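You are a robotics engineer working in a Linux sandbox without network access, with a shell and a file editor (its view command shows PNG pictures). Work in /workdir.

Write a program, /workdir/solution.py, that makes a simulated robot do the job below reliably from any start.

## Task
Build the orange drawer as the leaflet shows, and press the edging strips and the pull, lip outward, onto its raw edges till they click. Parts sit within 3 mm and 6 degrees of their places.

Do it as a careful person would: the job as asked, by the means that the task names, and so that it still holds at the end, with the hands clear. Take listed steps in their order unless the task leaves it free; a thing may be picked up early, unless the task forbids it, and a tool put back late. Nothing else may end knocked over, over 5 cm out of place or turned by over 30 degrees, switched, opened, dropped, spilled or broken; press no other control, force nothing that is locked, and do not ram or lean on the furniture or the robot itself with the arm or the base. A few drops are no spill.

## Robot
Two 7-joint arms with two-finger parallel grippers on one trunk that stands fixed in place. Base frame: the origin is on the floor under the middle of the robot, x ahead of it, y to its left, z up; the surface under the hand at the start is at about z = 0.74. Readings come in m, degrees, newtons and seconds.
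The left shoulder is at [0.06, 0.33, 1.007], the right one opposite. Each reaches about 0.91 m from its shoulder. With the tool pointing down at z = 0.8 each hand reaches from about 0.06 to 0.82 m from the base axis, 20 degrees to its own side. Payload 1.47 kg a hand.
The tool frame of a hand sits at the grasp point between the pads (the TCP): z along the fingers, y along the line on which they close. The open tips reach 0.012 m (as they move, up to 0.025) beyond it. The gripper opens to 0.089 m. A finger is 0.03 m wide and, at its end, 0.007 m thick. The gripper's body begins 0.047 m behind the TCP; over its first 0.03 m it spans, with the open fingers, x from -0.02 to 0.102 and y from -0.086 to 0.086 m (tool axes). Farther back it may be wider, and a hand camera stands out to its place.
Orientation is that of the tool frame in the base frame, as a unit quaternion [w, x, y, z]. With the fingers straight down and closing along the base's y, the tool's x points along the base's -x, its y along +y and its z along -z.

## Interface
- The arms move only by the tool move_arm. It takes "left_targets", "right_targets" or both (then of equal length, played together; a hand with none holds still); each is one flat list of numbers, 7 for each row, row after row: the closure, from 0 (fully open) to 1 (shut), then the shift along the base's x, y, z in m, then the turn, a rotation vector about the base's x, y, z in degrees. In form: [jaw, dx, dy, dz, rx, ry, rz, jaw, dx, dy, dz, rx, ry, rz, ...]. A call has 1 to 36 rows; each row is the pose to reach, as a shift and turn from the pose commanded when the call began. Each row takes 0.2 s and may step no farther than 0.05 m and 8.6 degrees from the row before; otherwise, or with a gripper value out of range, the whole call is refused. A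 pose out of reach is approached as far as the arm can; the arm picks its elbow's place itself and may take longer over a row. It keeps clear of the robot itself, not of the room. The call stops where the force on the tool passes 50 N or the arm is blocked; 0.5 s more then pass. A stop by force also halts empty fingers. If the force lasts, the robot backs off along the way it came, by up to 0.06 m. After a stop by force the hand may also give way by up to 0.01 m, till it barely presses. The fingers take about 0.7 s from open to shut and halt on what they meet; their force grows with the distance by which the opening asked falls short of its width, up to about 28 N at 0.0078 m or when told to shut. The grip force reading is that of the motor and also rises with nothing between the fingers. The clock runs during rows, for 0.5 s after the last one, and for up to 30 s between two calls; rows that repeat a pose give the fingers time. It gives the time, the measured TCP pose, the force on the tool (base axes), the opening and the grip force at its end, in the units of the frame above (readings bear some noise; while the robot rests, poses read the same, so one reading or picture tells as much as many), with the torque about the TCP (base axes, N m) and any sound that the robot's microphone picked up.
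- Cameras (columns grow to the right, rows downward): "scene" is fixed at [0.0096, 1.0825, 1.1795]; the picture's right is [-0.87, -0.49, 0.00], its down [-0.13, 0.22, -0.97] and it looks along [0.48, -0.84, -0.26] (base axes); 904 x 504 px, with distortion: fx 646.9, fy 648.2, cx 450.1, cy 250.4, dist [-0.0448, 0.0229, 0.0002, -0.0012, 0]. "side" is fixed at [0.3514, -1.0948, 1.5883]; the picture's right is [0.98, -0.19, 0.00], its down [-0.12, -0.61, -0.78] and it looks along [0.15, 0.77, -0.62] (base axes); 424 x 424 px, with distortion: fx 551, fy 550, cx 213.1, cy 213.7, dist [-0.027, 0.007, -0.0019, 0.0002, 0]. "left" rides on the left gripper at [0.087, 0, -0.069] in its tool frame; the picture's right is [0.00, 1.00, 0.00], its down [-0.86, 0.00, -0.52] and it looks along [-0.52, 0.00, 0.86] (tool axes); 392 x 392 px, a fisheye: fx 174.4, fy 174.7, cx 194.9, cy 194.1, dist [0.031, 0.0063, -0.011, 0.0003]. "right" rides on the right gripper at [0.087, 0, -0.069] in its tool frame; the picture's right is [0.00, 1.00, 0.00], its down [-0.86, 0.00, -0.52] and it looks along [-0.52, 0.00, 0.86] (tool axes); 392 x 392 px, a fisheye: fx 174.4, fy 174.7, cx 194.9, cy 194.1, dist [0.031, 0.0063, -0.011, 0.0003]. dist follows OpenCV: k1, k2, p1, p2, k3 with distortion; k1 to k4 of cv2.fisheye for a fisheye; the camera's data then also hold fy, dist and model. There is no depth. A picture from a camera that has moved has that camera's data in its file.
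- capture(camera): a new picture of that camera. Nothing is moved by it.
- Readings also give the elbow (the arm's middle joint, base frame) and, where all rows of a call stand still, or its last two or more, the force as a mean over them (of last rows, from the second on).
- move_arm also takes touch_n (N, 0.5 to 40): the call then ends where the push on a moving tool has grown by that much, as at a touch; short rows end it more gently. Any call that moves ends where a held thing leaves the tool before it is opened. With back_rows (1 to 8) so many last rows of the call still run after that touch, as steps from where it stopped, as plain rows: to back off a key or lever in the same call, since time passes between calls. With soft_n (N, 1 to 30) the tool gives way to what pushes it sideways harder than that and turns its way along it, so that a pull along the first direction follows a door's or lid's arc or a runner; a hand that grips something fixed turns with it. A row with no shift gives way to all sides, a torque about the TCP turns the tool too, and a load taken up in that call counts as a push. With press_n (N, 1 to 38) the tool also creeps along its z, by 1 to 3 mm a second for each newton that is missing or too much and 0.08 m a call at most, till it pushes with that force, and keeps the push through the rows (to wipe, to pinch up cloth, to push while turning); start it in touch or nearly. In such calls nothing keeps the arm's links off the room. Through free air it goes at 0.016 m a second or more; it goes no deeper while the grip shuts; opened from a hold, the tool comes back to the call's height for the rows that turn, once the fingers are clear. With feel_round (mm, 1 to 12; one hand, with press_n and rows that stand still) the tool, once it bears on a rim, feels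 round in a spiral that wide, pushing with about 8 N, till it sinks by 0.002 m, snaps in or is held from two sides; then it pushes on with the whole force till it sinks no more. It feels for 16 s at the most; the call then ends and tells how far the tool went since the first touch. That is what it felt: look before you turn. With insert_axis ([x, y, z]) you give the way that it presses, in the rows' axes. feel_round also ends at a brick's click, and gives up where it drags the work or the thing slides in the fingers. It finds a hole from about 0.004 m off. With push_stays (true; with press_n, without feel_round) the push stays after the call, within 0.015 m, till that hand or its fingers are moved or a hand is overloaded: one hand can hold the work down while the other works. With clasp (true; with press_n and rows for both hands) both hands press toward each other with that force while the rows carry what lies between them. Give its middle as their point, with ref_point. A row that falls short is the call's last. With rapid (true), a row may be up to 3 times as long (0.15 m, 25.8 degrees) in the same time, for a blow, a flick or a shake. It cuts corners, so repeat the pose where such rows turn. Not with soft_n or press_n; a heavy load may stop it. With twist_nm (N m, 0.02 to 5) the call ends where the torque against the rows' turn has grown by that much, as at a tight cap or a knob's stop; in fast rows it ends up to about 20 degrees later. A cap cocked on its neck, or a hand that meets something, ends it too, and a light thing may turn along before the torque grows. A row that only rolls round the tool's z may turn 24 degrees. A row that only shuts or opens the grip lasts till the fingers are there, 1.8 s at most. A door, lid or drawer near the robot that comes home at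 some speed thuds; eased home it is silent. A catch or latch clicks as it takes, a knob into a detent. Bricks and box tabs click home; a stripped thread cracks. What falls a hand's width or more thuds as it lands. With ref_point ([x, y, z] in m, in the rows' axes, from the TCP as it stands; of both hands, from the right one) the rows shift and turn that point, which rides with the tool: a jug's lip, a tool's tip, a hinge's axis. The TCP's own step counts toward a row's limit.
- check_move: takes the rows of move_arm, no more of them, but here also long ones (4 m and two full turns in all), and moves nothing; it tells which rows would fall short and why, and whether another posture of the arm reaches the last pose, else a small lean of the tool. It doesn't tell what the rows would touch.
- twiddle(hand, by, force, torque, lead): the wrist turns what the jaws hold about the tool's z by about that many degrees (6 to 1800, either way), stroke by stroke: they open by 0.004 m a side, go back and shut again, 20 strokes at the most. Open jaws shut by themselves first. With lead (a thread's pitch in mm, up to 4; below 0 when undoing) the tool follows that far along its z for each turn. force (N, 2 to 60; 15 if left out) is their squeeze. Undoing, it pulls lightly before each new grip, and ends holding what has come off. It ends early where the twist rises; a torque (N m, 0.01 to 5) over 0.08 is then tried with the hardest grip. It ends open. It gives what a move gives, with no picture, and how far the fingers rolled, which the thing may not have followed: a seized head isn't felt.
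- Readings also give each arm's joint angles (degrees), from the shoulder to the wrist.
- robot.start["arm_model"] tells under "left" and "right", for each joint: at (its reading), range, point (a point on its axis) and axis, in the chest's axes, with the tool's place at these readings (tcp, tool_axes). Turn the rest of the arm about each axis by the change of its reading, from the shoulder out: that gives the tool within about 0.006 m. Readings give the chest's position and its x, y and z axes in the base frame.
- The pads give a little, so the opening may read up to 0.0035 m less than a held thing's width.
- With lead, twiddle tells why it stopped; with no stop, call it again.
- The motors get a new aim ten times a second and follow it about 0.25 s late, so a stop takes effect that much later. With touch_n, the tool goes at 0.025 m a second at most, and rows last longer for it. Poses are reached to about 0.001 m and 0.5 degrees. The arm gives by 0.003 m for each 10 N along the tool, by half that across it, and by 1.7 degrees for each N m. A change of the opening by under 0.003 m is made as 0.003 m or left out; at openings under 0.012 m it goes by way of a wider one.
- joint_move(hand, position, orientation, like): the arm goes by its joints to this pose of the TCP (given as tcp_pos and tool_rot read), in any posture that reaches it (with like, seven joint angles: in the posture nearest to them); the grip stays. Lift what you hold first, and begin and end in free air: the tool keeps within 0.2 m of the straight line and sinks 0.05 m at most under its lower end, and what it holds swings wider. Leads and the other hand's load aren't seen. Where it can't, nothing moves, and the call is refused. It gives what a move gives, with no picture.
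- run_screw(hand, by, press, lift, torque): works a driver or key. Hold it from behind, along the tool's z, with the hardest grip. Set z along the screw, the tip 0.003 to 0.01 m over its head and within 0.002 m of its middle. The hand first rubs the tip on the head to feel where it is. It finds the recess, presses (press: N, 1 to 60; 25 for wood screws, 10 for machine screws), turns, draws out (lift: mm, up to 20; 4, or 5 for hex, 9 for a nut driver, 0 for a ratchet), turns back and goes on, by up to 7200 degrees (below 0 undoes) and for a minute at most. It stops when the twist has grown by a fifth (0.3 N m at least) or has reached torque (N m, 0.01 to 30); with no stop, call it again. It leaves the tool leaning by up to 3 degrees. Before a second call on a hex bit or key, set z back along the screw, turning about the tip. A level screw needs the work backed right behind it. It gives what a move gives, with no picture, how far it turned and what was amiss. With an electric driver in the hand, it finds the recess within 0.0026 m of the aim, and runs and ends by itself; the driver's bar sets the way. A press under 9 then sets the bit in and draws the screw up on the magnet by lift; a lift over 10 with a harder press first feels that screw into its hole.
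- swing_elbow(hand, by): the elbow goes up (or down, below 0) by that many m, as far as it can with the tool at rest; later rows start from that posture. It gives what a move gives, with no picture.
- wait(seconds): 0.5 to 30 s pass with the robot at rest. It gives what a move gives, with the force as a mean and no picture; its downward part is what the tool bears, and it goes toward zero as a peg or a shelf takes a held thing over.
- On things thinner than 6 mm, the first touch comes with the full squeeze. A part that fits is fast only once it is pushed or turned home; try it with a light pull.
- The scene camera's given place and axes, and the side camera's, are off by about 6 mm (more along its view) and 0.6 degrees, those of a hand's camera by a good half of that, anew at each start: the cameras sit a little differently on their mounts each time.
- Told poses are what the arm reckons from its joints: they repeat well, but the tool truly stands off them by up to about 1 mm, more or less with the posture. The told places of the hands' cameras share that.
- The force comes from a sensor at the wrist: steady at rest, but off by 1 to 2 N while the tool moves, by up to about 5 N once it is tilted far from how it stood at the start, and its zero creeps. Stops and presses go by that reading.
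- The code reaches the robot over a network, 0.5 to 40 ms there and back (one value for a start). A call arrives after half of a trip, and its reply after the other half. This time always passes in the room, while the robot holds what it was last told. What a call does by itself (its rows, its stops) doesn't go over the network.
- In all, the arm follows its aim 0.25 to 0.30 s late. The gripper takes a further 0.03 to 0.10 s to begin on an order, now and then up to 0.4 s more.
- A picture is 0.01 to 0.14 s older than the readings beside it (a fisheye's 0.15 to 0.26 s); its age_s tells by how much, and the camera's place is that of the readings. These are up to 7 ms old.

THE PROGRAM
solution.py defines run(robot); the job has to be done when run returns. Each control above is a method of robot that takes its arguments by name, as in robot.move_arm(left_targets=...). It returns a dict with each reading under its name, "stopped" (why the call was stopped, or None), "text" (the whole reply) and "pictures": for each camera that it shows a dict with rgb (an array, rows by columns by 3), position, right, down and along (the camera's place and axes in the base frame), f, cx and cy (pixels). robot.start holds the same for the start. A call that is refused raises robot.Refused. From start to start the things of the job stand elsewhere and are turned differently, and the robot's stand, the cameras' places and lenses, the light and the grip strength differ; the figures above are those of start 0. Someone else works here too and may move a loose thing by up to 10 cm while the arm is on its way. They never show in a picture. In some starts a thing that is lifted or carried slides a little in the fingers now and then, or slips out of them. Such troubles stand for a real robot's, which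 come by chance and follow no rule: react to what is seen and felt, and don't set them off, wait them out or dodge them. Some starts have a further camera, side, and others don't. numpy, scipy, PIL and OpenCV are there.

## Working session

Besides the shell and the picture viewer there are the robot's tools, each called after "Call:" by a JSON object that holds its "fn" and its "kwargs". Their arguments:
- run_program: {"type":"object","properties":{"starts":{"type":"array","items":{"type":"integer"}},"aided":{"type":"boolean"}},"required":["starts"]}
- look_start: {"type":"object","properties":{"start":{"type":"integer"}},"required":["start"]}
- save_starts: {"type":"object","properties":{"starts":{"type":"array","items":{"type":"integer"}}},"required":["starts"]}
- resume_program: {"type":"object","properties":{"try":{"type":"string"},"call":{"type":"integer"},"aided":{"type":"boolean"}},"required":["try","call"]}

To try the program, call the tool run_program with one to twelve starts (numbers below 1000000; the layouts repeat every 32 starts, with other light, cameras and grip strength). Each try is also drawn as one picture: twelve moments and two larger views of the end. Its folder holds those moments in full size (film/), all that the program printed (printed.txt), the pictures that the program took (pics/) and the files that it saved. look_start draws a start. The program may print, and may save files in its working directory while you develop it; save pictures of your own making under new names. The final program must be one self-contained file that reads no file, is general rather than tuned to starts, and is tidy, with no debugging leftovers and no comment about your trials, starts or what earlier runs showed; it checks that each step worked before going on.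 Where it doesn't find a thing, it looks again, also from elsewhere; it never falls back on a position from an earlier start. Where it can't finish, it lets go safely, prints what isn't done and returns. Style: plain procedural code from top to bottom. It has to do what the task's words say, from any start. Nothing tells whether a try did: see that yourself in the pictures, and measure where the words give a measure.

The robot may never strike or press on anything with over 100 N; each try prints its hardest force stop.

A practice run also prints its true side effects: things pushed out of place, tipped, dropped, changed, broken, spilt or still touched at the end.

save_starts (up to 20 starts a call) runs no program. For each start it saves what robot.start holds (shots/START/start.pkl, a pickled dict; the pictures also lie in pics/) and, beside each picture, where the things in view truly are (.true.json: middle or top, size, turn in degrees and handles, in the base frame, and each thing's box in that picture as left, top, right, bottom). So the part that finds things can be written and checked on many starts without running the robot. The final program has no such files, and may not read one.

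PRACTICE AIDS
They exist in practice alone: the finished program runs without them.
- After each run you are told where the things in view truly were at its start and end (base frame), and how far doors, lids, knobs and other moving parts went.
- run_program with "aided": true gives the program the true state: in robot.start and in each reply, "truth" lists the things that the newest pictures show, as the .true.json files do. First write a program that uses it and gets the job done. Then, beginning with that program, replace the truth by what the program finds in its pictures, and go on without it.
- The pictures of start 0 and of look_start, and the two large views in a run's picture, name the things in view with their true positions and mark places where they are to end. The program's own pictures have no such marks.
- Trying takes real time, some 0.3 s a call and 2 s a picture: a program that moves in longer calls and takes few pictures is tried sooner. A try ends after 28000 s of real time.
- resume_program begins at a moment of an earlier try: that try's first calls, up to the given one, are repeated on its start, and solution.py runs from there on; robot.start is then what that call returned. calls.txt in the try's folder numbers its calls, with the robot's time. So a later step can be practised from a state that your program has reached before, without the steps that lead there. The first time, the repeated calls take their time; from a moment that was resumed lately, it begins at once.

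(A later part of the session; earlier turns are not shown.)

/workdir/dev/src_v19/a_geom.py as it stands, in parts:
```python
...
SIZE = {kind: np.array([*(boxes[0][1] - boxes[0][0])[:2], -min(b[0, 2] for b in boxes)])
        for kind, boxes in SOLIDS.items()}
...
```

Call:
{"fn": "run_program", "kwargs": {"starts": [100,101,102,103,104,105,106,107,108,109,110,111]}}

```text
start 100: the program ran to its end; ended at 1052 s after 586 calls; force stops 0; side effects: none; picture: runs/019_start100/film.png
truly, at the start (base frame, m): drawer bottom middle [0.533, -0.101, 0.753], turned -99.0 degrees; orange drawer front middle [0.63, 0.215, 0.775], turned -90.0 degrees; long drawer back middle [0.575, 0.215, 0.771], turned -90.0 degrees; slotted drawer side middle [0.375, 0.308, 0.765], turned -101.0 degrees; slotted drawer side middle [0.681, -0.024, 0.765], turned 97.0 degrees; long divider middle [0.649, -0.365, 0.765], turned -90.0 degrees; long divider middle [0.688, -0.365, 0.765], turned -90.0 degrees; short divider middle [0.532, -0.365, 0.765], turned -90.0 degrees; short divider middle [0.571, -0.365, 0.765], turned -90.0 degrees; short divider middle [0.61, -0.365, 0.765], turned -90.0 degrees; short edging strip middle [0.415, -0.365, 0.761], turned -90.0 degrees; short edging strip middle [0.365, -0.331, 0.747], turned 103.0 degrees; long edging strip middle [0.493, -0.365, 0.761], turned -90.0 degrees; edge pull strip middle [0.375, 0.072, 0.746], turned -90.0 degrees; leaflet middle [0.83, 0.033, 0.873], turned -95.0 degrees
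truly, at the end (base frame, m): drawer bottom middle [0.535, -0.101, 0.753], turned -98.0 degrees; orange drawer front middle [0.457, -0.091, 0.785], turned -98.0 degrees; long drawer back middle [0.612, -0.112, 0.781], turned -98.0 degrees; slotted drawer side middle [0.548, -0.004, 0.781], turned 172.0 degrees; slotted drawer side middle [0.522, -0.198, 0.781], turned -8.0 degrees; long divider middle [0.558, -0.104, 0.775], turned 82.0 degrees; long divider middle [0.512, -0.098, 0.775], turned 82.0 degrees; short divider middle [0.535, -0.101, 0.775], turned -8.0 degrees; short divider middle [0.541, -0.056, 0.775], turned -8.0 degrees; short divider middle [0.529, -0.147, 0.775], turned -8.0 degrees; short edging strip middle [0.522, -0.198, 0.808], turned -8.0 degrees; short edging strip middle [0.548, -0.004, 0.808], turned 172.0 degrees; long edging strip middle [0.612, -0.112, 0.808], turned 82.0 degrees; edge pull strip middle [0.45, -0.09, 0.816], turned -98.0 degrees
The drawer is built.

start 101: the program ran to its end; ended at 1153 s after 656 calls; force stops 0; side effects: none; picture: runs/019_start101/film.png
truly, at the start (base frame, m): drawer bottom middle [0.649, 0.074, 0.753], turned -44.0 degrees; orange drawer front middle [0.68, 0.365, 0.775], turned -90.0 degrees; long drawer back middle [0.625, 0.365, 0.771], turned -90.0 degrees; slotted drawer side middle [0.57, 0.365, 0.771], turned -90.0 degrees; slotted drawer side middle [0.878, 0.364, 0.765], turned 103.0 degrees; long divider middle [0.699, -0.215, 0.765], turned -90.0 degrees; long divider middle [0.738, -0.215, 0.765], turned -90.0 degrees; short divider middle [0.582, -0.215, 0.765], turned -90.0 degrees; short divider middle [0.621, -0.215, 0.765], turned -90.0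 degrees; short divider middle [0.66, -0.215, 0.765], turned -90.0 degrees; short edging strip middle [0.437, -0.016, 0.747], turned 59.0 degrees; short edging strip middle [0.471, -0.217, 0.753], turned -177.0 degrees; long edging strip middle [0.787, -0.252, 0.747], turned -90.0 degrees; edge pull strip middle [0.52, 0.436, 0.759], turned 90.0 degrees
truly, at the end (base frame, m): drawer bottom middle [0.517, 0.073, 0.753], turned -40.0 degrees; orange drawer front middle [0.466, 0.013, 0.785], turned 140.0 degrees; long drawer back middle [0.568, 0.132, 0.781], turned 140.0 degrees; slotted drawer side middle [0.442, 0.136, 0.781], turned -130.0 degrees; slotted drawer side middle [0.592, 0.01, 0.781], turned 50.0 degrees; long divider middle [0.532, 0.091, 0.775], turned 140.0 degrees; long divider middle [0.502, 0.055, 0.775], turned 140.0 degrees; short divider middle [0.517, 0.073, 0.775], turned -130.0 degrees; short divider middle [0.482, 0.103, 0.775], turned -130.0 degrees; short divider middle [0.552, 0.043, 0.775], turned -130.0 degrees; short edging strip middle [0.442, 0.136, 0.808], turned 50.0 degrees; short edging strip middle [0.592, 0.01, 0.808], turned -130.0 degrees; long edging strip middle [0.568, 0.132, 0.808], turned 140.0 degrees; edge pull strip middle [0.462, 0.008, 0.816], turned -40.0 degrees
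Trouble: the short strip is no longer where it was seen
The drawer is built.

start 102: the program ran to its end; ended at 1119 s after 636 calls; force stops 0; side effects: none; picture: runs/019_start102/film.png
truly, at the start (base frame, m): drawer bottom middle [0.603, -0.051, 0.753], turned 169.0 degrees; orange drawer front middle [0.63, 0.315, 0.775], turned -90.0 degrees; long drawer back middle [0.48, 0.195, 0.765], turned 3.0 degrees; slotted drawer side middle [0.776, 0.263, 0.765], turned 40.0 degrees; slotted drawer side middle [0.465, 0.315, 0.771], turned -90.0 degrees; long divider middle [0.649, -0.265, 0.765], turned -90.0 degrees; long divider middle [0.688, -0.265, 0.765], turned -90.0 degrees; short divider middle [0.532, -0.265, 0.765], turned -90.0 degrees; short divider middle [0.571, -0.265, 0.765], turned -90.0 degrees; short divider middle [0.61, -0.265, 0.765], turned -90.0 degrees; short edging strip middle [0.42, -0.08, 0.747], turned -112.0 degrees; short edging strip middle [0.454, -0.265, 0.761], turned -90.0 degrees; long edging strip middle [0.363, -0.331, 0.747], turned 98.0 degrees; edge pull strip middle [0.512, 0.384, 0.76], turned -89.0 degrees
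truly, at the end (base frame, m): drawer bottom middle [0.533, -0.052, 0.753], turned 169.0 degrees; orange drawer front middle [0.549, 0.025, 0.785], turned -11.0 degrees; long drawer back middle [0.517, -0.129, 0.781], turned -12.0 degrees; slotted drawer side middle [0.436, -0.033, 0.781], turned -101.0 degrees; slotted drawer side middle [0.629, -0.072, 0.781], turned 78.0 degrees; long divider middle [0.528, -0.075, 0.775], turned 168.0 degrees; long divider middle [0.538, -0.029, 0.775], turned 169.0 degrees; short divider middle [0.533, -0.052, 0.775], turned -102.0 degrees; short divider middle [0.578, -0.062, 0.775], turned -102.0 degrees; short divider middle [0.488, -0.043, 0.775], turned -101.0 degrees; short edging strip middle [0.629, -0.072, 0.808], turned -102.0 degrees; short edging strip middle [0.436, -0.033, 0.808], turned 79.0 degrees; long edging strip middle [0.517, -0.129, 0.808], turned 169.0 degrees; edge pull strip middle [0.55, 0.032, 0.816], turned 168.0 degrees
Trouble: the long divider slipped out of the fingers
The drawer is built.

start 103: the program ran to its end; ended at 1003 s after 574 calls; force stops 0; side effects: none; picture: runs/019_start103/film.png
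truly, at the start (base frame, m): drawer bottom middle [0.498, 0.011, 0.753], turned -6.0 degrees; orange drawer front middle [0.681, 0.242, 0.769], turned -82.0 degrees; long drawer back middle [0.525, 0.265, 0.771], turned -90.0 degrees; slotted drawer side middle [0.47, 0.265, 0.771], turned -90.0 degrees; slotted drawer side middle [0.415, 0.265, 0.771], turned -90.0 degrees; long divider middle [0.599, -0.315, 0.765], turned -90.0 degrees; long divider middle [0.638, -0.315, 0.765], turned -90.0 degrees; short divider middle [0.482, -0.315, 0.765], turned -90.0 degrees; short divider middle [0.521, -0.315, 0.765], turned -90.0 degrees; short divider middle [0.56, -0.315, 0.765], turned -90.0 degrees; short edging strip middle [0.322, -0.349, 0.748], turned -95.0 degrees; short edging strip middle [0.404, -0.315, 0.761], turned -90.0 degrees; long edging strip middle [0.443, -0.315, 0.761], turned -90.0 degrees; edge pull strip middle [0.333, 0.261, 0.752], turned 98.0 degrees
truly, at the end (base frame, m): drawer bottom middle [0.498, 0.01, 0.753], turned -5.0 degrees; orange drawer front middle [0.491, -0.068, 0.785], turned -5.0 degrees; long drawer back middle [0.506, 0.088, 0.781], turned -5.0 degrees; slotted drawer side middle [0.401, 0.02, 0.781], turned -95.0 degrees; slotted drawer side middle [0.596, 0.001, 0.781], turned 85.0 degrees; long divider middle [0.501, 0.034, 0.775], turned 175.0 degrees; long divider middle [0.496, -0.013, 0.775], turned 175.0 degrees; short divider middle [0.498, 0.011, 0.775], turned -96.0 degrees; short divider middle [0.452, 0.015, 0.775], turned -96.0 degrees; short divider middle [0.544, 0.006, 0.775], turned -96.0 degrees; short edging strip middle [0.596, 0.001, 0.808], turned 85.0 degrees; short edging strip middle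 [0.401, 0.02, 0.808], turned -95.0 degrees; long edging strip middle [0.506, 0.088, 0.808], turned 175.0 degrees; edge pull strip middle [0.49, -0.075, 0.816], turned -5.0 degrees
The arm keeps its posture: it found no way there; nothing moved
The drawer is built.

start 104: the program ran to its end; ended at 1112 s after 631 calls; force stops 0; side effects: none; picture: runs/019_start104/film.png
truly, at the start (base frame, m): drawer bottom middle [0.562, 0.057, 0.753], turned 169.0 degrees; orange drawer front middle [0.775, 0.313, 0.773], turned 2.0 degrees; long drawer back middle [0.625, 0.315, 0.771], turned -90.0 degrees; slotted drawer side middle [0.756, 0.169, 0.765], turned -90.0 degrees; slotted drawer side middle [0.515, 0.315, 0.771], turned -90.0 degrees; long divider middle [0.699, -0.265, 0.765], turned -90.0 degrees; long divider middle [0.738, -0.265, 0.765], turned -90.0 degrees; short divider middle [0.582, -0.265, 0.765], turned -90.0 degrees; short divider middle [0.621, -0.265, 0.765], turned -90.0 degrees; short divider middle [0.66, -0.265, 0.765], turned -90.0 degrees; short edging strip middle [0.453, -0.366, 0.748], turned 118.0 degrees; short edging strip middle [0.534, -0.084, 0.747], turned 5.0 degrees; long edging strip middle [0.543, -0.265, 0.761], turned -90.0 degrees; edge pull strip middle [0.459, 0.315, 0.761], turned -90.0 degrees
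truly, at the end (base frame, m): drawer bottom middle [0.563, 0.058, 0.753], turned 168.0 degrees; orange drawer front middle [0.58, 0.136, 0.785], turned -12.0 degrees; long drawer back middle [0.547, -0.018, 0.781], turned -12.0 degrees; slotted drawer side middle [0.659, 0.038, 0.781], turned 78.0 degrees; slotted drawer side middle [0.467, 0.078, 0.781], turned -102.0 degrees; long divider middle [0.558, 0.035, 0.775], turned 168.0 degrees; long divider middle [0.568, 0.081, 0.775], turned 168.0 degrees; short divider middle [0.563, 0.059, 0.775], turned -102.0 degrees; short divider middle [0.608, 0.049, 0.775], turned -102.0 degrees; short divider middle [0.518, 0.068, 0.775], turned -102.0 degrees; short edging strip middle [0.467, 0.078, 0.808], turned -102.0 degrees; short edging strip middle [0.659, 0.038, 0.808], turned 78.0 degrees; long edging strip middle [0.547, -0.018, 0.808], turned 168.0 degrees; edge pull strip middle [0.581, 0.142, 0.816], turned 168.0 degrees
Trouble: the short strip slipped out of the fingers
The drawer is built.

start 105: the program ran to its end; ended at 1003 s after 584 calls; force stops 0; side effects: none; picture: runs/019_start105/film.png
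truly, at the start (base frame, m): drawer bottom middle [0.572, 0.102, 0.753], turned 29.0 degrees; orange drawer front middle [0.692, 0.469, 0.769], turned 84.0 degrees; long drawer back middle [0.573, 0.498, 0.77], turned -87.0 degrees; slotted drawer side middle [0.52, 0.415, 0.771], turned -90.0 degrees; slotted drawer side middle [0.465, 0.415, 0.771], turned -90.0 degrees; long divider middle [0.649, -0.165, 0.765], turned -90.0 degrees; long divider middle [0.688, -0.165, 0.765], turned -90.0 degrees; short divider middle [0.532, -0.165, 0.765], turned -90.0 degrees; short divider middle [0.571, -0.165, 0.765], turned -90.0 degrees; short divider middle [0.61, -0.165, 0.765], turned -90.0 degrees; short edging strip middle [0.379, -0.016, 0.747], turned 106.0 degrees; short edging strip middle [0.454, -0.165, 0.761], turned -90.0 degrees; long edging strip middle [0.376, -0.211, 0.748], turned 94.0 degrees; edge pull strip middle [0.409, 0.415, 0.761], turned -90.0 degrees
truly, at the end (base frame, m): drawer bottom middle [0.475, 0.105, 0.753], turned 41.0 degrees; orange drawer front middle [0.526, 0.046, 0.785], turned 41.0 degrees; long drawer back middle [0.424, 0.164, 0.781], turned -139.0 degrees; slotted drawer side middle [0.549, 0.169, 0.781], turned 131.0 degrees; slotted drawer side middle [0.401, 0.041, 0.781], turned -49.0 degrees; long divider middle [0.459, 0.123, 0.775], turned -139.0 degrees; long divider middle [0.49, 0.087, 0.775], turned -139.0 degrees; short divider middle [0.475, 0.105, 0.775], turned -49.0 degrees; short divider middle [0.44, 0.075, 0.775], turned -49.0 degrees; short divider middle [0.509, 0.135, 0.775], turned -49.0 degrees; short edging strip middle [0.401, 0.041, 0.808], turned 131.0 degrees; short edging strip middle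 [0.549, 0.169, 0.808], turned -49.0 degrees; long edging strip middle [0.424, 0.164, 0.808], turned 41.0 degrees; edge pull strip middle [0.531, 0.041, 0.816], turned 41.0 degrees
The drawer is built.

start 106: the program ran to its end; ended at 1083 s after 590 calls; force stops 0; side effects: none; picture: runs/019_start106/film.png
truly, at the start (base frame, m): drawer bottom middle [0.704, 0.102, 0.753], turned -89.0 degrees; orange drawer front middle [0.852, 0.494, 0.769], turned 134.0 degrees; long drawer back middle [0.675, 0.415, 0.771], turned -90.0 degrees; slotted drawer side middle [0.783, 0.306, 0.765], turned -23.0 degrees; slotted drawer side middle [0.565, 0.415, 0.771], turned -90.0 degrees; long divider middle [0.749, -0.165, 0.765], turned -90.0 degrees; long divider middle [0.788, -0.165, 0.765], turned -90.0 degrees; short divider middle [0.632, -0.165, 0.765], turned -90.0 degrees; short divider middle [0.671, -0.165, 0.765], turned -90.0 degrees; short divider middle [0.71, -0.165, 0.765], turned -90.0 degrees; short edging strip middle [0.515, -0.165, 0.761], turned -90.0 degrees; short edging strip middle [0.47, -0.125, 0.747], turned -84.0 degrees; long edging strip middle [0.593, -0.165, 0.761], turned -90.0 degrees; edge pull strip middle [0.509, 0.415, 0.761], turned -90.0 degrees
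truly, at the end (base frame, m): drawer bottom middle [0.528, 0.1, 0.753], turned -88.0 degrees; orange drawer front middle [0.449, 0.098, 0.785], turned -88.0 degrees; long drawer back middle [0.606, 0.102, 0.781], turned 92.0 degrees; slotted drawer side middle [0.531, 0.002, 0.781], turned 2.0 degrees; slotted drawer side middle [0.526, 0.198, 0.781], turned -178.0 degrees; long divider middle [0.552, 0.101, 0.775], turned -88.0 degrees; long divider middle [0.505, 0.099, 0.775], turned -88.0 degrees; short divider middle [0.528, 0.1, 0.775], turned -178.0 degrees; short divider middle [0.527, 0.146, 0.775], turned -178.0 degrees; short divider middle [0.529, 0.054, 0.775], turned -178.0 degrees; short edging strip middle [0.531, 0.002, 0.808], turned -178.0 degrees; short edging strip middle [0.526, 0.198, 0.808], turned 2.0 degrees; long edging strip middle [0.606, 0.102, 0.808], turned -88.0 degrees; edge pull strip middle [0.443, 0.098, 0.816], turned -88.0 degrees
Trouble: the drawer is no longer where it was seen
The drawer is built.

start 107: the program ran to its end; ended at 985 s after 566 calls; force stops 0; side effects: none; picture: runs/019_start107/film.png
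truly, at the start (base frame, m): drawer bottom middle [0.684, 0.0, 0.753], turned -82.0 degrees; orange drawer front middle [0.786, 0.288, 0.769], turned -98.0 degrees; long drawer back middle [0.675, 0.315, 0.771], turned -90.0 degrees; slotted drawer side middle [0.505, 0.006, 0.765], turned 134.0 degrees; slotted drawer side middle [0.457, 0.35, 0.765], turned 96.0 degrees; long divider middle [0.749, -0.265, 0.765], turned -90.0 degrees; long divider middle [0.788, -0.265, 0.765], turned -90.0 degrees; short divider middle [0.632, -0.265, 0.765], turned -90.0 degrees; short divider middle [0.671, -0.265, 0.765], turned -90.0 degrees; short divider middle [0.71, -0.265, 0.765], turned -90.0 degrees; short edging strip middle [0.515, -0.265, 0.761], turned -90.0 degrees; short edging strip middle [0.554, -0.265, 0.761], turned -90.0 degrees; long edging strip middle [0.593, -0.265, 0.761], turned -90.0 degrees; edge pull strip middle [0.509, 0.315, 0.761], turned -90.0 degrees
truly, at the end (base frame, m): drawer bottom middle [0.587, -0.001, 0.753], turned -81.0 degrees; orange drawer front middle [0.509, -0.013, 0.785], turned 99.0 degrees; long drawer back middle [0.664, 0.01, 0.781], turned -81.0 degrees; slotted drawer side middle [0.572, 0.095, 0.781], turned -171.0 degrees; slotted drawer side middle [0.602, -0.098, 0.781], turned 9.0 degrees; long divider middle [0.61, 0.002, 0.775], turned -81.0 degrees; long divider middle [0.564, -0.005, 0.775], turned -81.0 degrees; short divider middle [0.587, -0.001, 0.775], turned -171.0 degrees; short divider middle [0.58, 0.044, 0.775], turned -171.0 degrees; short divider middle [0.594, -0.047, 0.775], turned -171.0 degrees; short edging strip middle [0.602, -0.098, 0.808], turned -171.0 degrees; short edging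 strip middle [0.572, 0.095, 0.808], turned -171.0 degrees; long edging strip middle [0.664, 0.01, 0.808], turned -81.0 degrees; edge pull strip middle [0.503, -0.014, 0.816], turned -81.0 degrees
The drawer is built.

start 108: the program ran to its end; ended at 1195 s after 689 calls; force stops 0; side effects: none; picture: runs/019_start108/film.png
truly, at the start (base frame, m): drawer bottom middle [0.56, 0.07, 0.753], turned -90.0 degrees; orange drawer front middle [0.709, 0.241, 0.769], turned -100.0 degrees; long drawer back middle [0.575, 0.365, 0.771], turned -90.0 degrees; slotted drawer side middle [0.52, 0.365, 0.771], turned -90.0 degrees; slotted drawer side middle [0.494, 0.215, 0.765], turned 2.0 degrees; long divider middle [0.649, -0.215, 0.765], turned -90.0 degrees; long divider middle [0.688, -0.215, 0.765], turned -90.0 degrees; short divider middle [0.532, -0.215, 0.765], turned -90.0 degrees; short divider middle [0.571, -0.215, 0.765], turned -90.0 degrees; short divider middle [0.61, -0.215, 0.765], turned -90.0 degrees; short edging strip middle [0.415, -0.215, 0.761], turned -90.0 degrees; short edging strip middle [0.454, -0.215, 0.761], turned -90.0 degrees; long edging strip middle [0.527, -0.082, 0.747], turned -166.0 degrees; edge pull strip middle [0.365, 0.353, 0.75], turned -96.0 degrees; leaflet middle [0.887, 0.179, 0.873], turned -99.0 degrees
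truly, at the end (base frame, m): drawer bottom middle [0.561, 0.07, 0.753], turned -89.0 degrees; orange drawer front middle [0.482, 0.069, 0.785], turned 91.0 degrees; long drawer back middle [0.639, 0.071, 0.781], turned 91.0 degrees; slotted drawer side middle [0.563, -0.028, 0.781], turned 1.0 degrees; slotted drawer side middle [0.56, 0.168, 0.781], turned -179.0 degrees; long divider middle [0.585, 0.071, 0.775], turned -89.0 degrees; long divider middle [0.538, 0.07, 0.775], turned -89.0 degrees; short divider middle [0.561, 0.116, 0.775], turned -179.0 degrees; short divider middle [0.561, 0.07, 0.775], turned -179.0 degrees; short divider middle [0.562, 0.024, 0.775], turned -179.0 degrees; short edging strip middle [0.563, -0.028, 0.808], turned -179.0 degrees; short edging strip middle [0.56, 0.168, 0.808], turned -179.0 degrees; long edging strip middle [0.639, 0.071, 0.808], turned -89.0 degrees; edge pull strip middle [0.476, 0.069, 0.816], turned -89.0 degrees
Trouble: the long strip is not in its place
Trouble: the second hand did not get hold of the long strip
The drawer is built.

start 109: the program ran to its end; ended at 900 s after 529 calls; force stops 0; side effects: none; picture: runs/019_start109/film.png
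truly, at the start (base frame, m): drawer bottom middle [0.482, 0.12, 0.753], turned -167.0 degrees; orange drawer front middle [0.718, 0.404, 0.773], turned -147.0 degrees; long drawer back middle [0.575, 0.365, 0.771], turned -90.0 degrees; slotted drawer side middle [0.52, 0.365, 0.771], turned -90.0 degrees; slotted drawer side middle [0.465, 0.365, 0.771], turned -90.0 degrees; long divider middle [0.649, -0.215, 0.765], turned -90.0 degrees; long divider middle [0.688, -0.215, 0.765], turned -90.0 degrees; short divider middle [0.532, -0.215, 0.765], turned -90.0 degrees; short divider middle [0.571, -0.215, 0.765], turned -90.0 degrees; short divider middle [0.61, -0.215, 0.765], turned -90.0 degrees; short edging strip middle [0.341, -0.215, 0.747], turned 67.0 degrees; short edging strip middle [0.415, -0.067, 0.747], turned 9.0 degrees; long edging strip middle [0.493, -0.215, 0.761], turned -90.0 degrees; edge pull strip middle [0.409, 0.365, 0.761], turned -90.0 degrees
truly, at the end (base frame, m): drawer bottom middle [0.483, 0.119, 0.753], turned -166.0 degrees; orange drawer front middle [0.464, 0.196, 0.785], turned -166.0 degrees; long drawer back middle [0.502, 0.043, 0.781], turned -166.0 degrees; slotted drawer side middle [0.388, 0.095, 0.781], turned -76.0 degrees; slotted drawer side middle [0.578, 0.142, 0.781], turned 104.0 degrees; long divider middle [0.489, 0.096, 0.775], turned -166.0 degrees; long divider middle [0.478, 0.142, 0.775], turned -166.0 degrees; short divider middle [0.483, 0.119, 0.775], turned -76.0 degrees; short divider middle [0.528, 0.13, 0.775], turned -76.0 degrees; short divider middle [0.439, 0.108, 0.775], turned -76.0 degrees; short edging strip middle [0.388, 0.095, 0.808], turned -76.0 degrees; short edging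 strip middle [0.578, 0.142, 0.808], turned 104.0 degrees; long edging strip middle [0.502, 0.043, 0.808], turned -166.0 degrees; edge pull strip middle [0.463, 0.202, 0.816], turned -166.0 degrees
The drawer is built.

start 110: the program ran to its end; ended at 962 s after 538 calls; force stops 0; side effects: none; picture: runs/019_start110/film.png
truly, at the start (base frame, m): drawer bottom middle [0.474, -0.039, 0.753], turned -5.0 degrees; orange drawer front middle [0.58, 0.265, 0.775], turned -90.0 degrees; long drawer back middle [0.663, 0.292, 0.765], turned -65.0 degrees; slotted drawer side middle [0.312, 0.038, 0.765], turned 82.0 degrees; slotted drawer side middle [0.48, 0.373, 0.765], turned 6.0 degrees; long divider middle [0.599, -0.315, 0.765], turned -90.0 degrees; long divider middle [0.638, -0.315, 0.765], turned -90.0 degrees; short divider middle [0.482, -0.315, 0.765], turned -90.0 degrees; short divider middle [0.521, -0.315, 0.765], turned -90.0 degrees; short divider middle [0.56, -0.315, 0.765], turned -90.0 degrees; short edging strip middle [0.365, -0.315, 0.761], turned -90.0 degrees; short edging strip middle [0.404, -0.315, 0.761], turned -90.0 degrees; long edging strip middle [0.453, -0.189, 0.747], turned -163.0 degrees; edge pull strip middle [0.359, 0.265, 0.761], turned -90.0 degrees
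truly, at the end (base frame, m): drawer bottom middle [0.475, -0.039, 0.753], turned -4.0 degrees; orange drawer front middle [0.47, -0.118, 0.785], turned -4.0 degrees; long drawer back middle [0.481, 0.039, 0.781], turned -4.0 degrees; slotted drawer side middle [0.378, -0.032, 0.781], turned -94.0 degrees; slotted drawer side middle [0.573, -0.046, 0.781], turned 86.0 degrees; long divider middle [0.477, -0.016, 0.775], turned 176.0 degrees; long divider middle [0.473, -0.063, 0.775], turned 176.0 degrees; short divider middle [0.475, -0.039, 0.775], turned -94.0 degrees; short divider middle [0.43, -0.036, 0.775], turned -94.0 degrees; short divider middle [0.521, -0.042, 0.775], turned -94.0 degrees; short edging strip middle [0.573, -0.046, 0.808], turned -94.0 degrees; short edging strip middle [0.378, -0.032, 0.808], turned -94.0 degrees; long edging strip middle [0.481, 0.039, 0.808], turned 176.0 degrees; edge pull strip middle [0.469, -0.124, 0.816], turned -4.0 degrees
The drawer is built.

start 111: the program ran to its end; ended at 1017 s after 573 calls; force stops 0; side effects: none; picture: runs/019_start111/film.png
truly, at the start (base frame, m): drawer bottom middle [0.588, 0.006, 0.753], turned 179.0 degrees; orange drawer front middle [0.58, 0.315, 0.775], turned -90.0 degrees; long drawer back middle [0.441, 0.151, 0.765], turned 12.0 degrees; slotted drawer side middle [0.69, 0.232, 0.765], turned -121.0 degrees; slotted drawer side middle [0.415, 0.311, 0.771], turned -90.0 degrees; long divider middle [0.599, -0.265, 0.765], turned -90.0 degrees; long divider middle [0.638, -0.265, 0.765], turned -90.0 degrees; short divider middle [0.482, -0.265, 0.765], turned -90.0 degrees; short divider middle [0.521, -0.265, 0.765], turned -90.0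 degrees; short divider middle [0.56, -0.265, 0.765], turned -90.0 degrees; short edging strip middle [0.365, -0.265, 0.761], turned -90.0 degrees; short edging strip middle [0.404, -0.265, 0.761], turned -90.0 degrees; long edging strip middle [0.409, -0.157, 0.747], turned -173.0 degrees; edge pull strip middle [0.359, 0.315, 0.761], turned -90.0 degrees; leaflet middle [0.854, 0.031, 0.873], turned -89.0 degrees
truly, at the end (base frame, m): drawer bottom middle [0.57, 0.007, 0.753], turned 179.0 degrees; orange drawer front middle [0.572, 0.086, 0.785], turned -1.0 degrees; long drawer back middle [0.569, -0.071, 0.781], turned -1.0 degrees; slotted drawer side middle [0.668, 0.005, 0.781], turned 89.0 degrees; slotted drawer side middle [0.472, 0.009, 0.781], turned -91.0 degrees; long divider middle [0.57, -0.016, 0.775], turned 179.0 degrees; long divider middle [0.57, 0.031, 0.775], turned 179.0 degrees; short divider middle [0.524, 0.008, 0.775], turned -91.0 degrees; short divider middle [0.616, 0.006, 0.775], turned -91.0 degrees; short divider middle [0.57, 0.007, 0.775], turned -91.0 degrees; short edging strip middle [0.472, 0.009, 0.808], turned -91.0 degrees; short edging strip middle [0.668, 0.005, 0.808], turned -91.0 degrees; long edging strip middle [0.569, -0.071, 0.808], turned 179.0 degrees; edge pull strip middle [0.572, 0.093, 0.816], turned 179.0 degrees
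The drawer is built.
```

View /workdir/runs/019_start108/film.png

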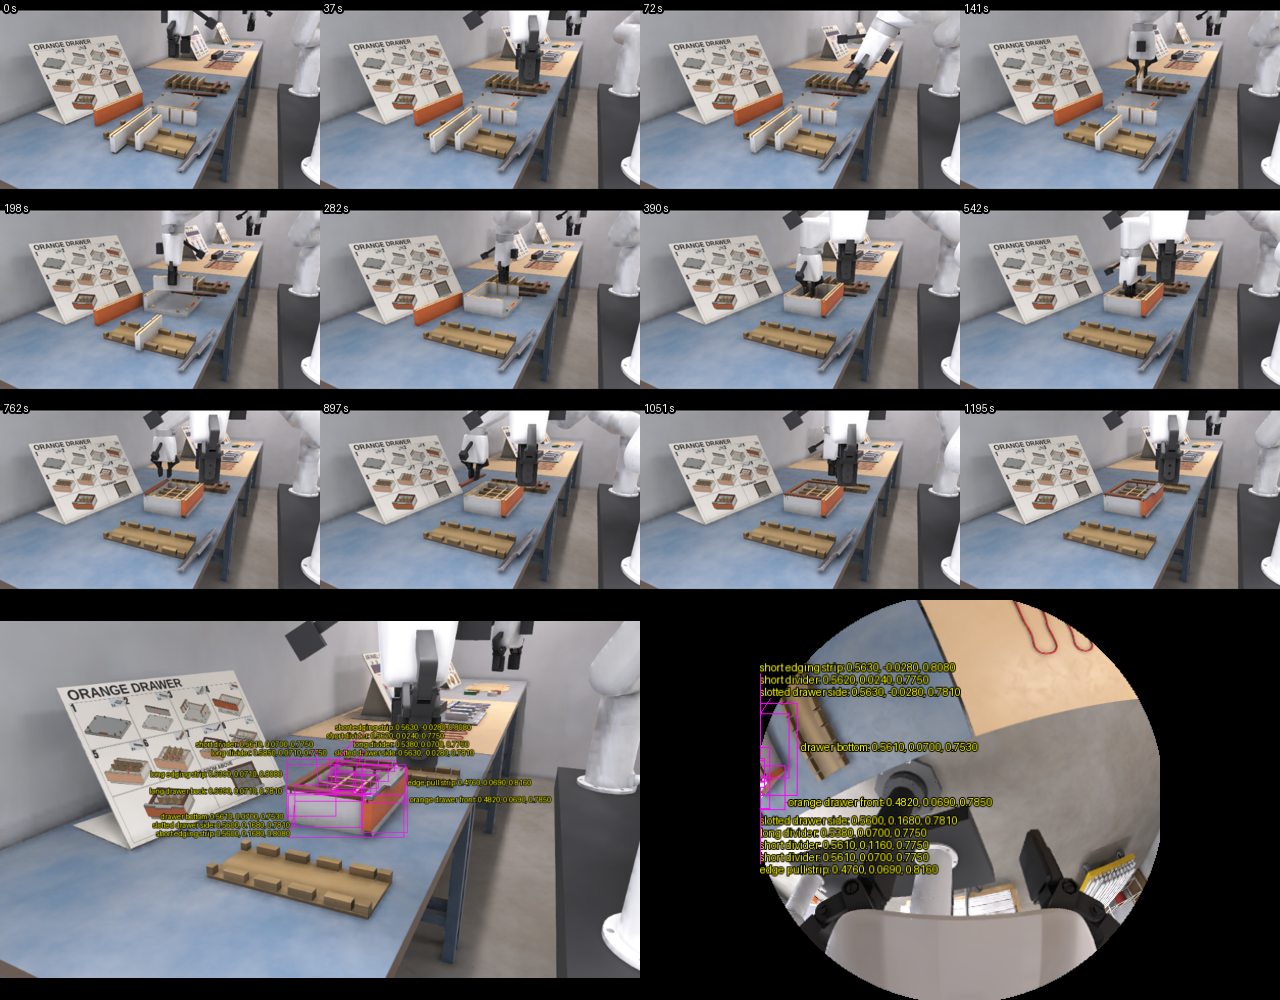

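```bash
cd /workdir; ls runs/019_start108 runs/019_start108/film; ls runs/019_start108/pics | wc -l; head -5 runs/019_start108/calls.txt | cut -c1-300; for s in runs/019_*; do echo $s $(grep -c -i -E 'click|snap' $s/calls.txt) $(grep -c -i thud $s/calls.txt); done
```

```text
runs/019_start108:
calls.txt
film
film.png
pics
printed.txt
solution.py

runs/019_start108/film:
00_0s.png
01_37s.png
02_72s.png
03_141s.png
04_198s.png
05_282s.png
06_390s.png
07_542s.png
08_762s.png
09_897s.png
10_1051s.png
11_1195s.png
348
1 4.8 s move_arm
2 6.3 s move_arm
3 11.4 s move_arm
4 13.2 s move_arm
5 13.2 s capture
runs/019_start100 0 0
runs/019_start101 0 0
runs/019_start102 0 0
runs/019_start103 0 0
runs/019_start104 0 0
runs/019_start105 0 0
runs/019_start106 0 0
runs/019_start107 0 0
runs/019_start108 0 0
runs/019_start109 0 0
runs/019_start110 0 0
runs/019_start111 0 0
```

```bash
cd /workdir && ls runs/019_start108/pics | grep png | tr '\n' ' ' | cut -c1-2600; echo; cat runs/019_start108/pics/$(ls runs/019_start108/pics | grep json | sed -n 100p) | tr -d ' \n' | cut -c1-600; echo; grep capture runs/019_start108/calls.txt | awk '{printf "%d:%s(%s) ", NR, $1, $2}' | cut -c1000-2400
```

```text
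000_left.png 000_right.png 000_scene.png 000_side.png 007_right.png 009_right.png 011_right.png 014_right.png 016_right.png 018_right.png 021_right.png 023_right.png 026_right.png 036_left.png 038_left.png 041_left.png 043_left.png 046_left.png 048_left.png 056_left.png 058_left.png 060_left.png 063_left.png 065_left.png 067_left.png 071_right.png 073_right.png 075_right.png 078_right.png 080_right.png 082_right.png 086_left.png 088_left.png 096_left.png 099_left.png 110_left.png 123_left.png 126_left.png 133_left.png 136_left.png 144_left.png 159_left.png 161_left.png 167_left.png 170_left.png 183_left.png 195_left.png 197_left.png 203_left.png 206_left.png 216_left.png 229_right.png 231_right.png 237_right.png 240_right.png 249_right.png 261_right.png 263_right.png 268_right.png 271_right.png 280_right.png 292_right.png 294_right.png 299_right.png 302_right.png 314_right.png 325_right.png 328_right.png 333_right.png 336_right.png 348_right.png 359_right.png 361_right.png 367_right.png 370_right.png 383_right.png 395_right.png 397_right.png 399_right.png 401_right.png 403_right.png 405_right.png 407_right.png 413_right.png 416_right.png 423_right.png 429_right.png 431_right.png 433_right.png 437_left.png 439_left.png 441_left.png 443_left.png 445_left.png 448_left.png 450_left.png 452_left.png 454_left.png 456_left.png 459_right.png 461_right.png 463_right.png 465_right.png 467_right.png 469_right.png 472_right.png 478_right.png 479_left.png 481_right.png 482_left.png 490_left.png 491_right.png 493_left.png 494_right.png 509_right.png 511_right.png 513_right.png 516_left.png 518_left.png 520_left.png 527_left.png 529_left.png 531_left.png 533_left.png 539_left.png 540_right.png 542_left.png 543_right.png 551_right.png 554_right.png 561_right.png 576_right.png 578_right.png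 580_right.png 582_right.png 585_right.png 587_right.png 589_right.png 594_right.png 597_right.png 604_right.png 620_right.png 622_right.png 624_right.png 626_right.png 628_right.png 630_right.png 632_right.png 637_right.png 640_right.png 647_right.png 664_left.png 666_left.png 668_left.png 670_left.png 672_left.png 674_left.png 676_left.png 682_left.png 683_right.png 685_left.png 686_right.png 695_right.png 696_left.png 698_right.png 699_left.png 706_left.png 709_left.png 716_left.png 734_left.png 736_left.png 738_left.png 740_left.png 742_left.png 

{"position":[0.6808,0.1253,0.9417],"right":[0.9976,0.0072,0.0692],"down":[-0.0265,-0.8805,0.4733],"along":[0.0643,-0.474,-0.8782],"f":174.4,"cx":194.9,"cy":194.1,"fy":174.7,"dist":[0.031,0.0063,-0.011,0.0003],"model":"fisheye","age_s":0.162}

(628.5) 78:361(632.8) 79:363(636.5) 80:368(645.0) 81:371(648.2) 82:378(657.3) 83:384(667.8) 84:386(669.1) 85:388(670.7) 86:391(681.5) 87:393(683.9) 88:395(686.8) 89:397(688.5) 90:399(690.3) 91:401(723.8) 92:403(725.7) 93:405(727.9) 94:407(729.0) 95:409(729.9) 96:412(746.2) 97:414(747.4) 98:416(749.3) 99:418(750.9) 100:420(752.8) 101:422(761.7) 102:424(762.5) 103:430(775.6) 104:431(775.6) 105:433(777.6) 106:434(777.6) 107:442(791.8) 108:443(791.9) 109:445(794.6) 110:446(794.6) 111:460(824.8) 112:462(826.2) 113:464(827.9) 114:467(838.0) 115:469(840.0) 116:471(842.1) 117:477(851.7) 118:479(854.0) 119:481(863.8) 120:483(867.2) 121:489(879.6) 122:490(879.6) 123:492(882.3) 124:493(882.3) 125:500(896.8) 126:503(900.2) 127:510(909.2) 128:525(938.9) 129:527(940.7) 130:529(942.6) 131:531(944.0) 132:533(945.6) 133:535(949.8) 134:537(952.7) 135:542(960.8) 136:545(964.3) 137:552(973.6) 138:567(1001.4) 139:569(1003.0) 140:571(1004.7) 141:573(1005.9) 142:575(1007.2) 143:577(1011.0) 144:579(1013.9) 145:584(1022.0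) 146:587(1025.4) 147:594(1034.6) 148:610(1064.6) 149:612(1066.2) 150:614(1067.9) 151:616(1069.0) 152:618(1070.3) 153:620(1078.6) 154:622(1081.9) 155:628(1094.8) 156:629(1094.8) 157:631(1097.2) 158:632(1097.2) 159:640(1111.5) 160:641(1111.5) 161:643(1114.4) 162:644(1114.4) 163:651(1127.9) 164:654(1131.3) 165:661(1139.9) 166:678(1174.2) 167:680(1176.3) 168:682(1179.3) 169:684(1181.4) 170
```

```bash
cd /workdir && cat > dev/v5.py <<'EOF'
"v5.py SIZE COLS run name name ... -> v/a.png"
import sys, glob, cv2, numpy as np
size, cols, run = int(sys.argv[1]), int(sys.argv[2]), sys.argv[3]
ims = []
for n in sys.argv[4:]:
    f = sorted(glob.glob(f'/workdir/runs/{run}/pics/{n}_*.png'))[0]
    im = cv2.resize(cv2.imread(f), (size, size), interpolation=cv2.INTER_CUBIC)
    cv2.putText(im, n, (5, 20), 0, 0.6, (0, 255, 255), 2); ims.append(im)
while len(ims) % cols: ims.append(np.zeros_like(ims[0]))
cv2.imwrite('/workdir/v/a.png', np.vstack([np.hstack(ims[i:i+cols]) for i in range(0, len(ims), cols)]))
EOF
python3 dev/v5.py 520 3 019_start108 403 407 413 416 423 429
```

```text
(no output)
```

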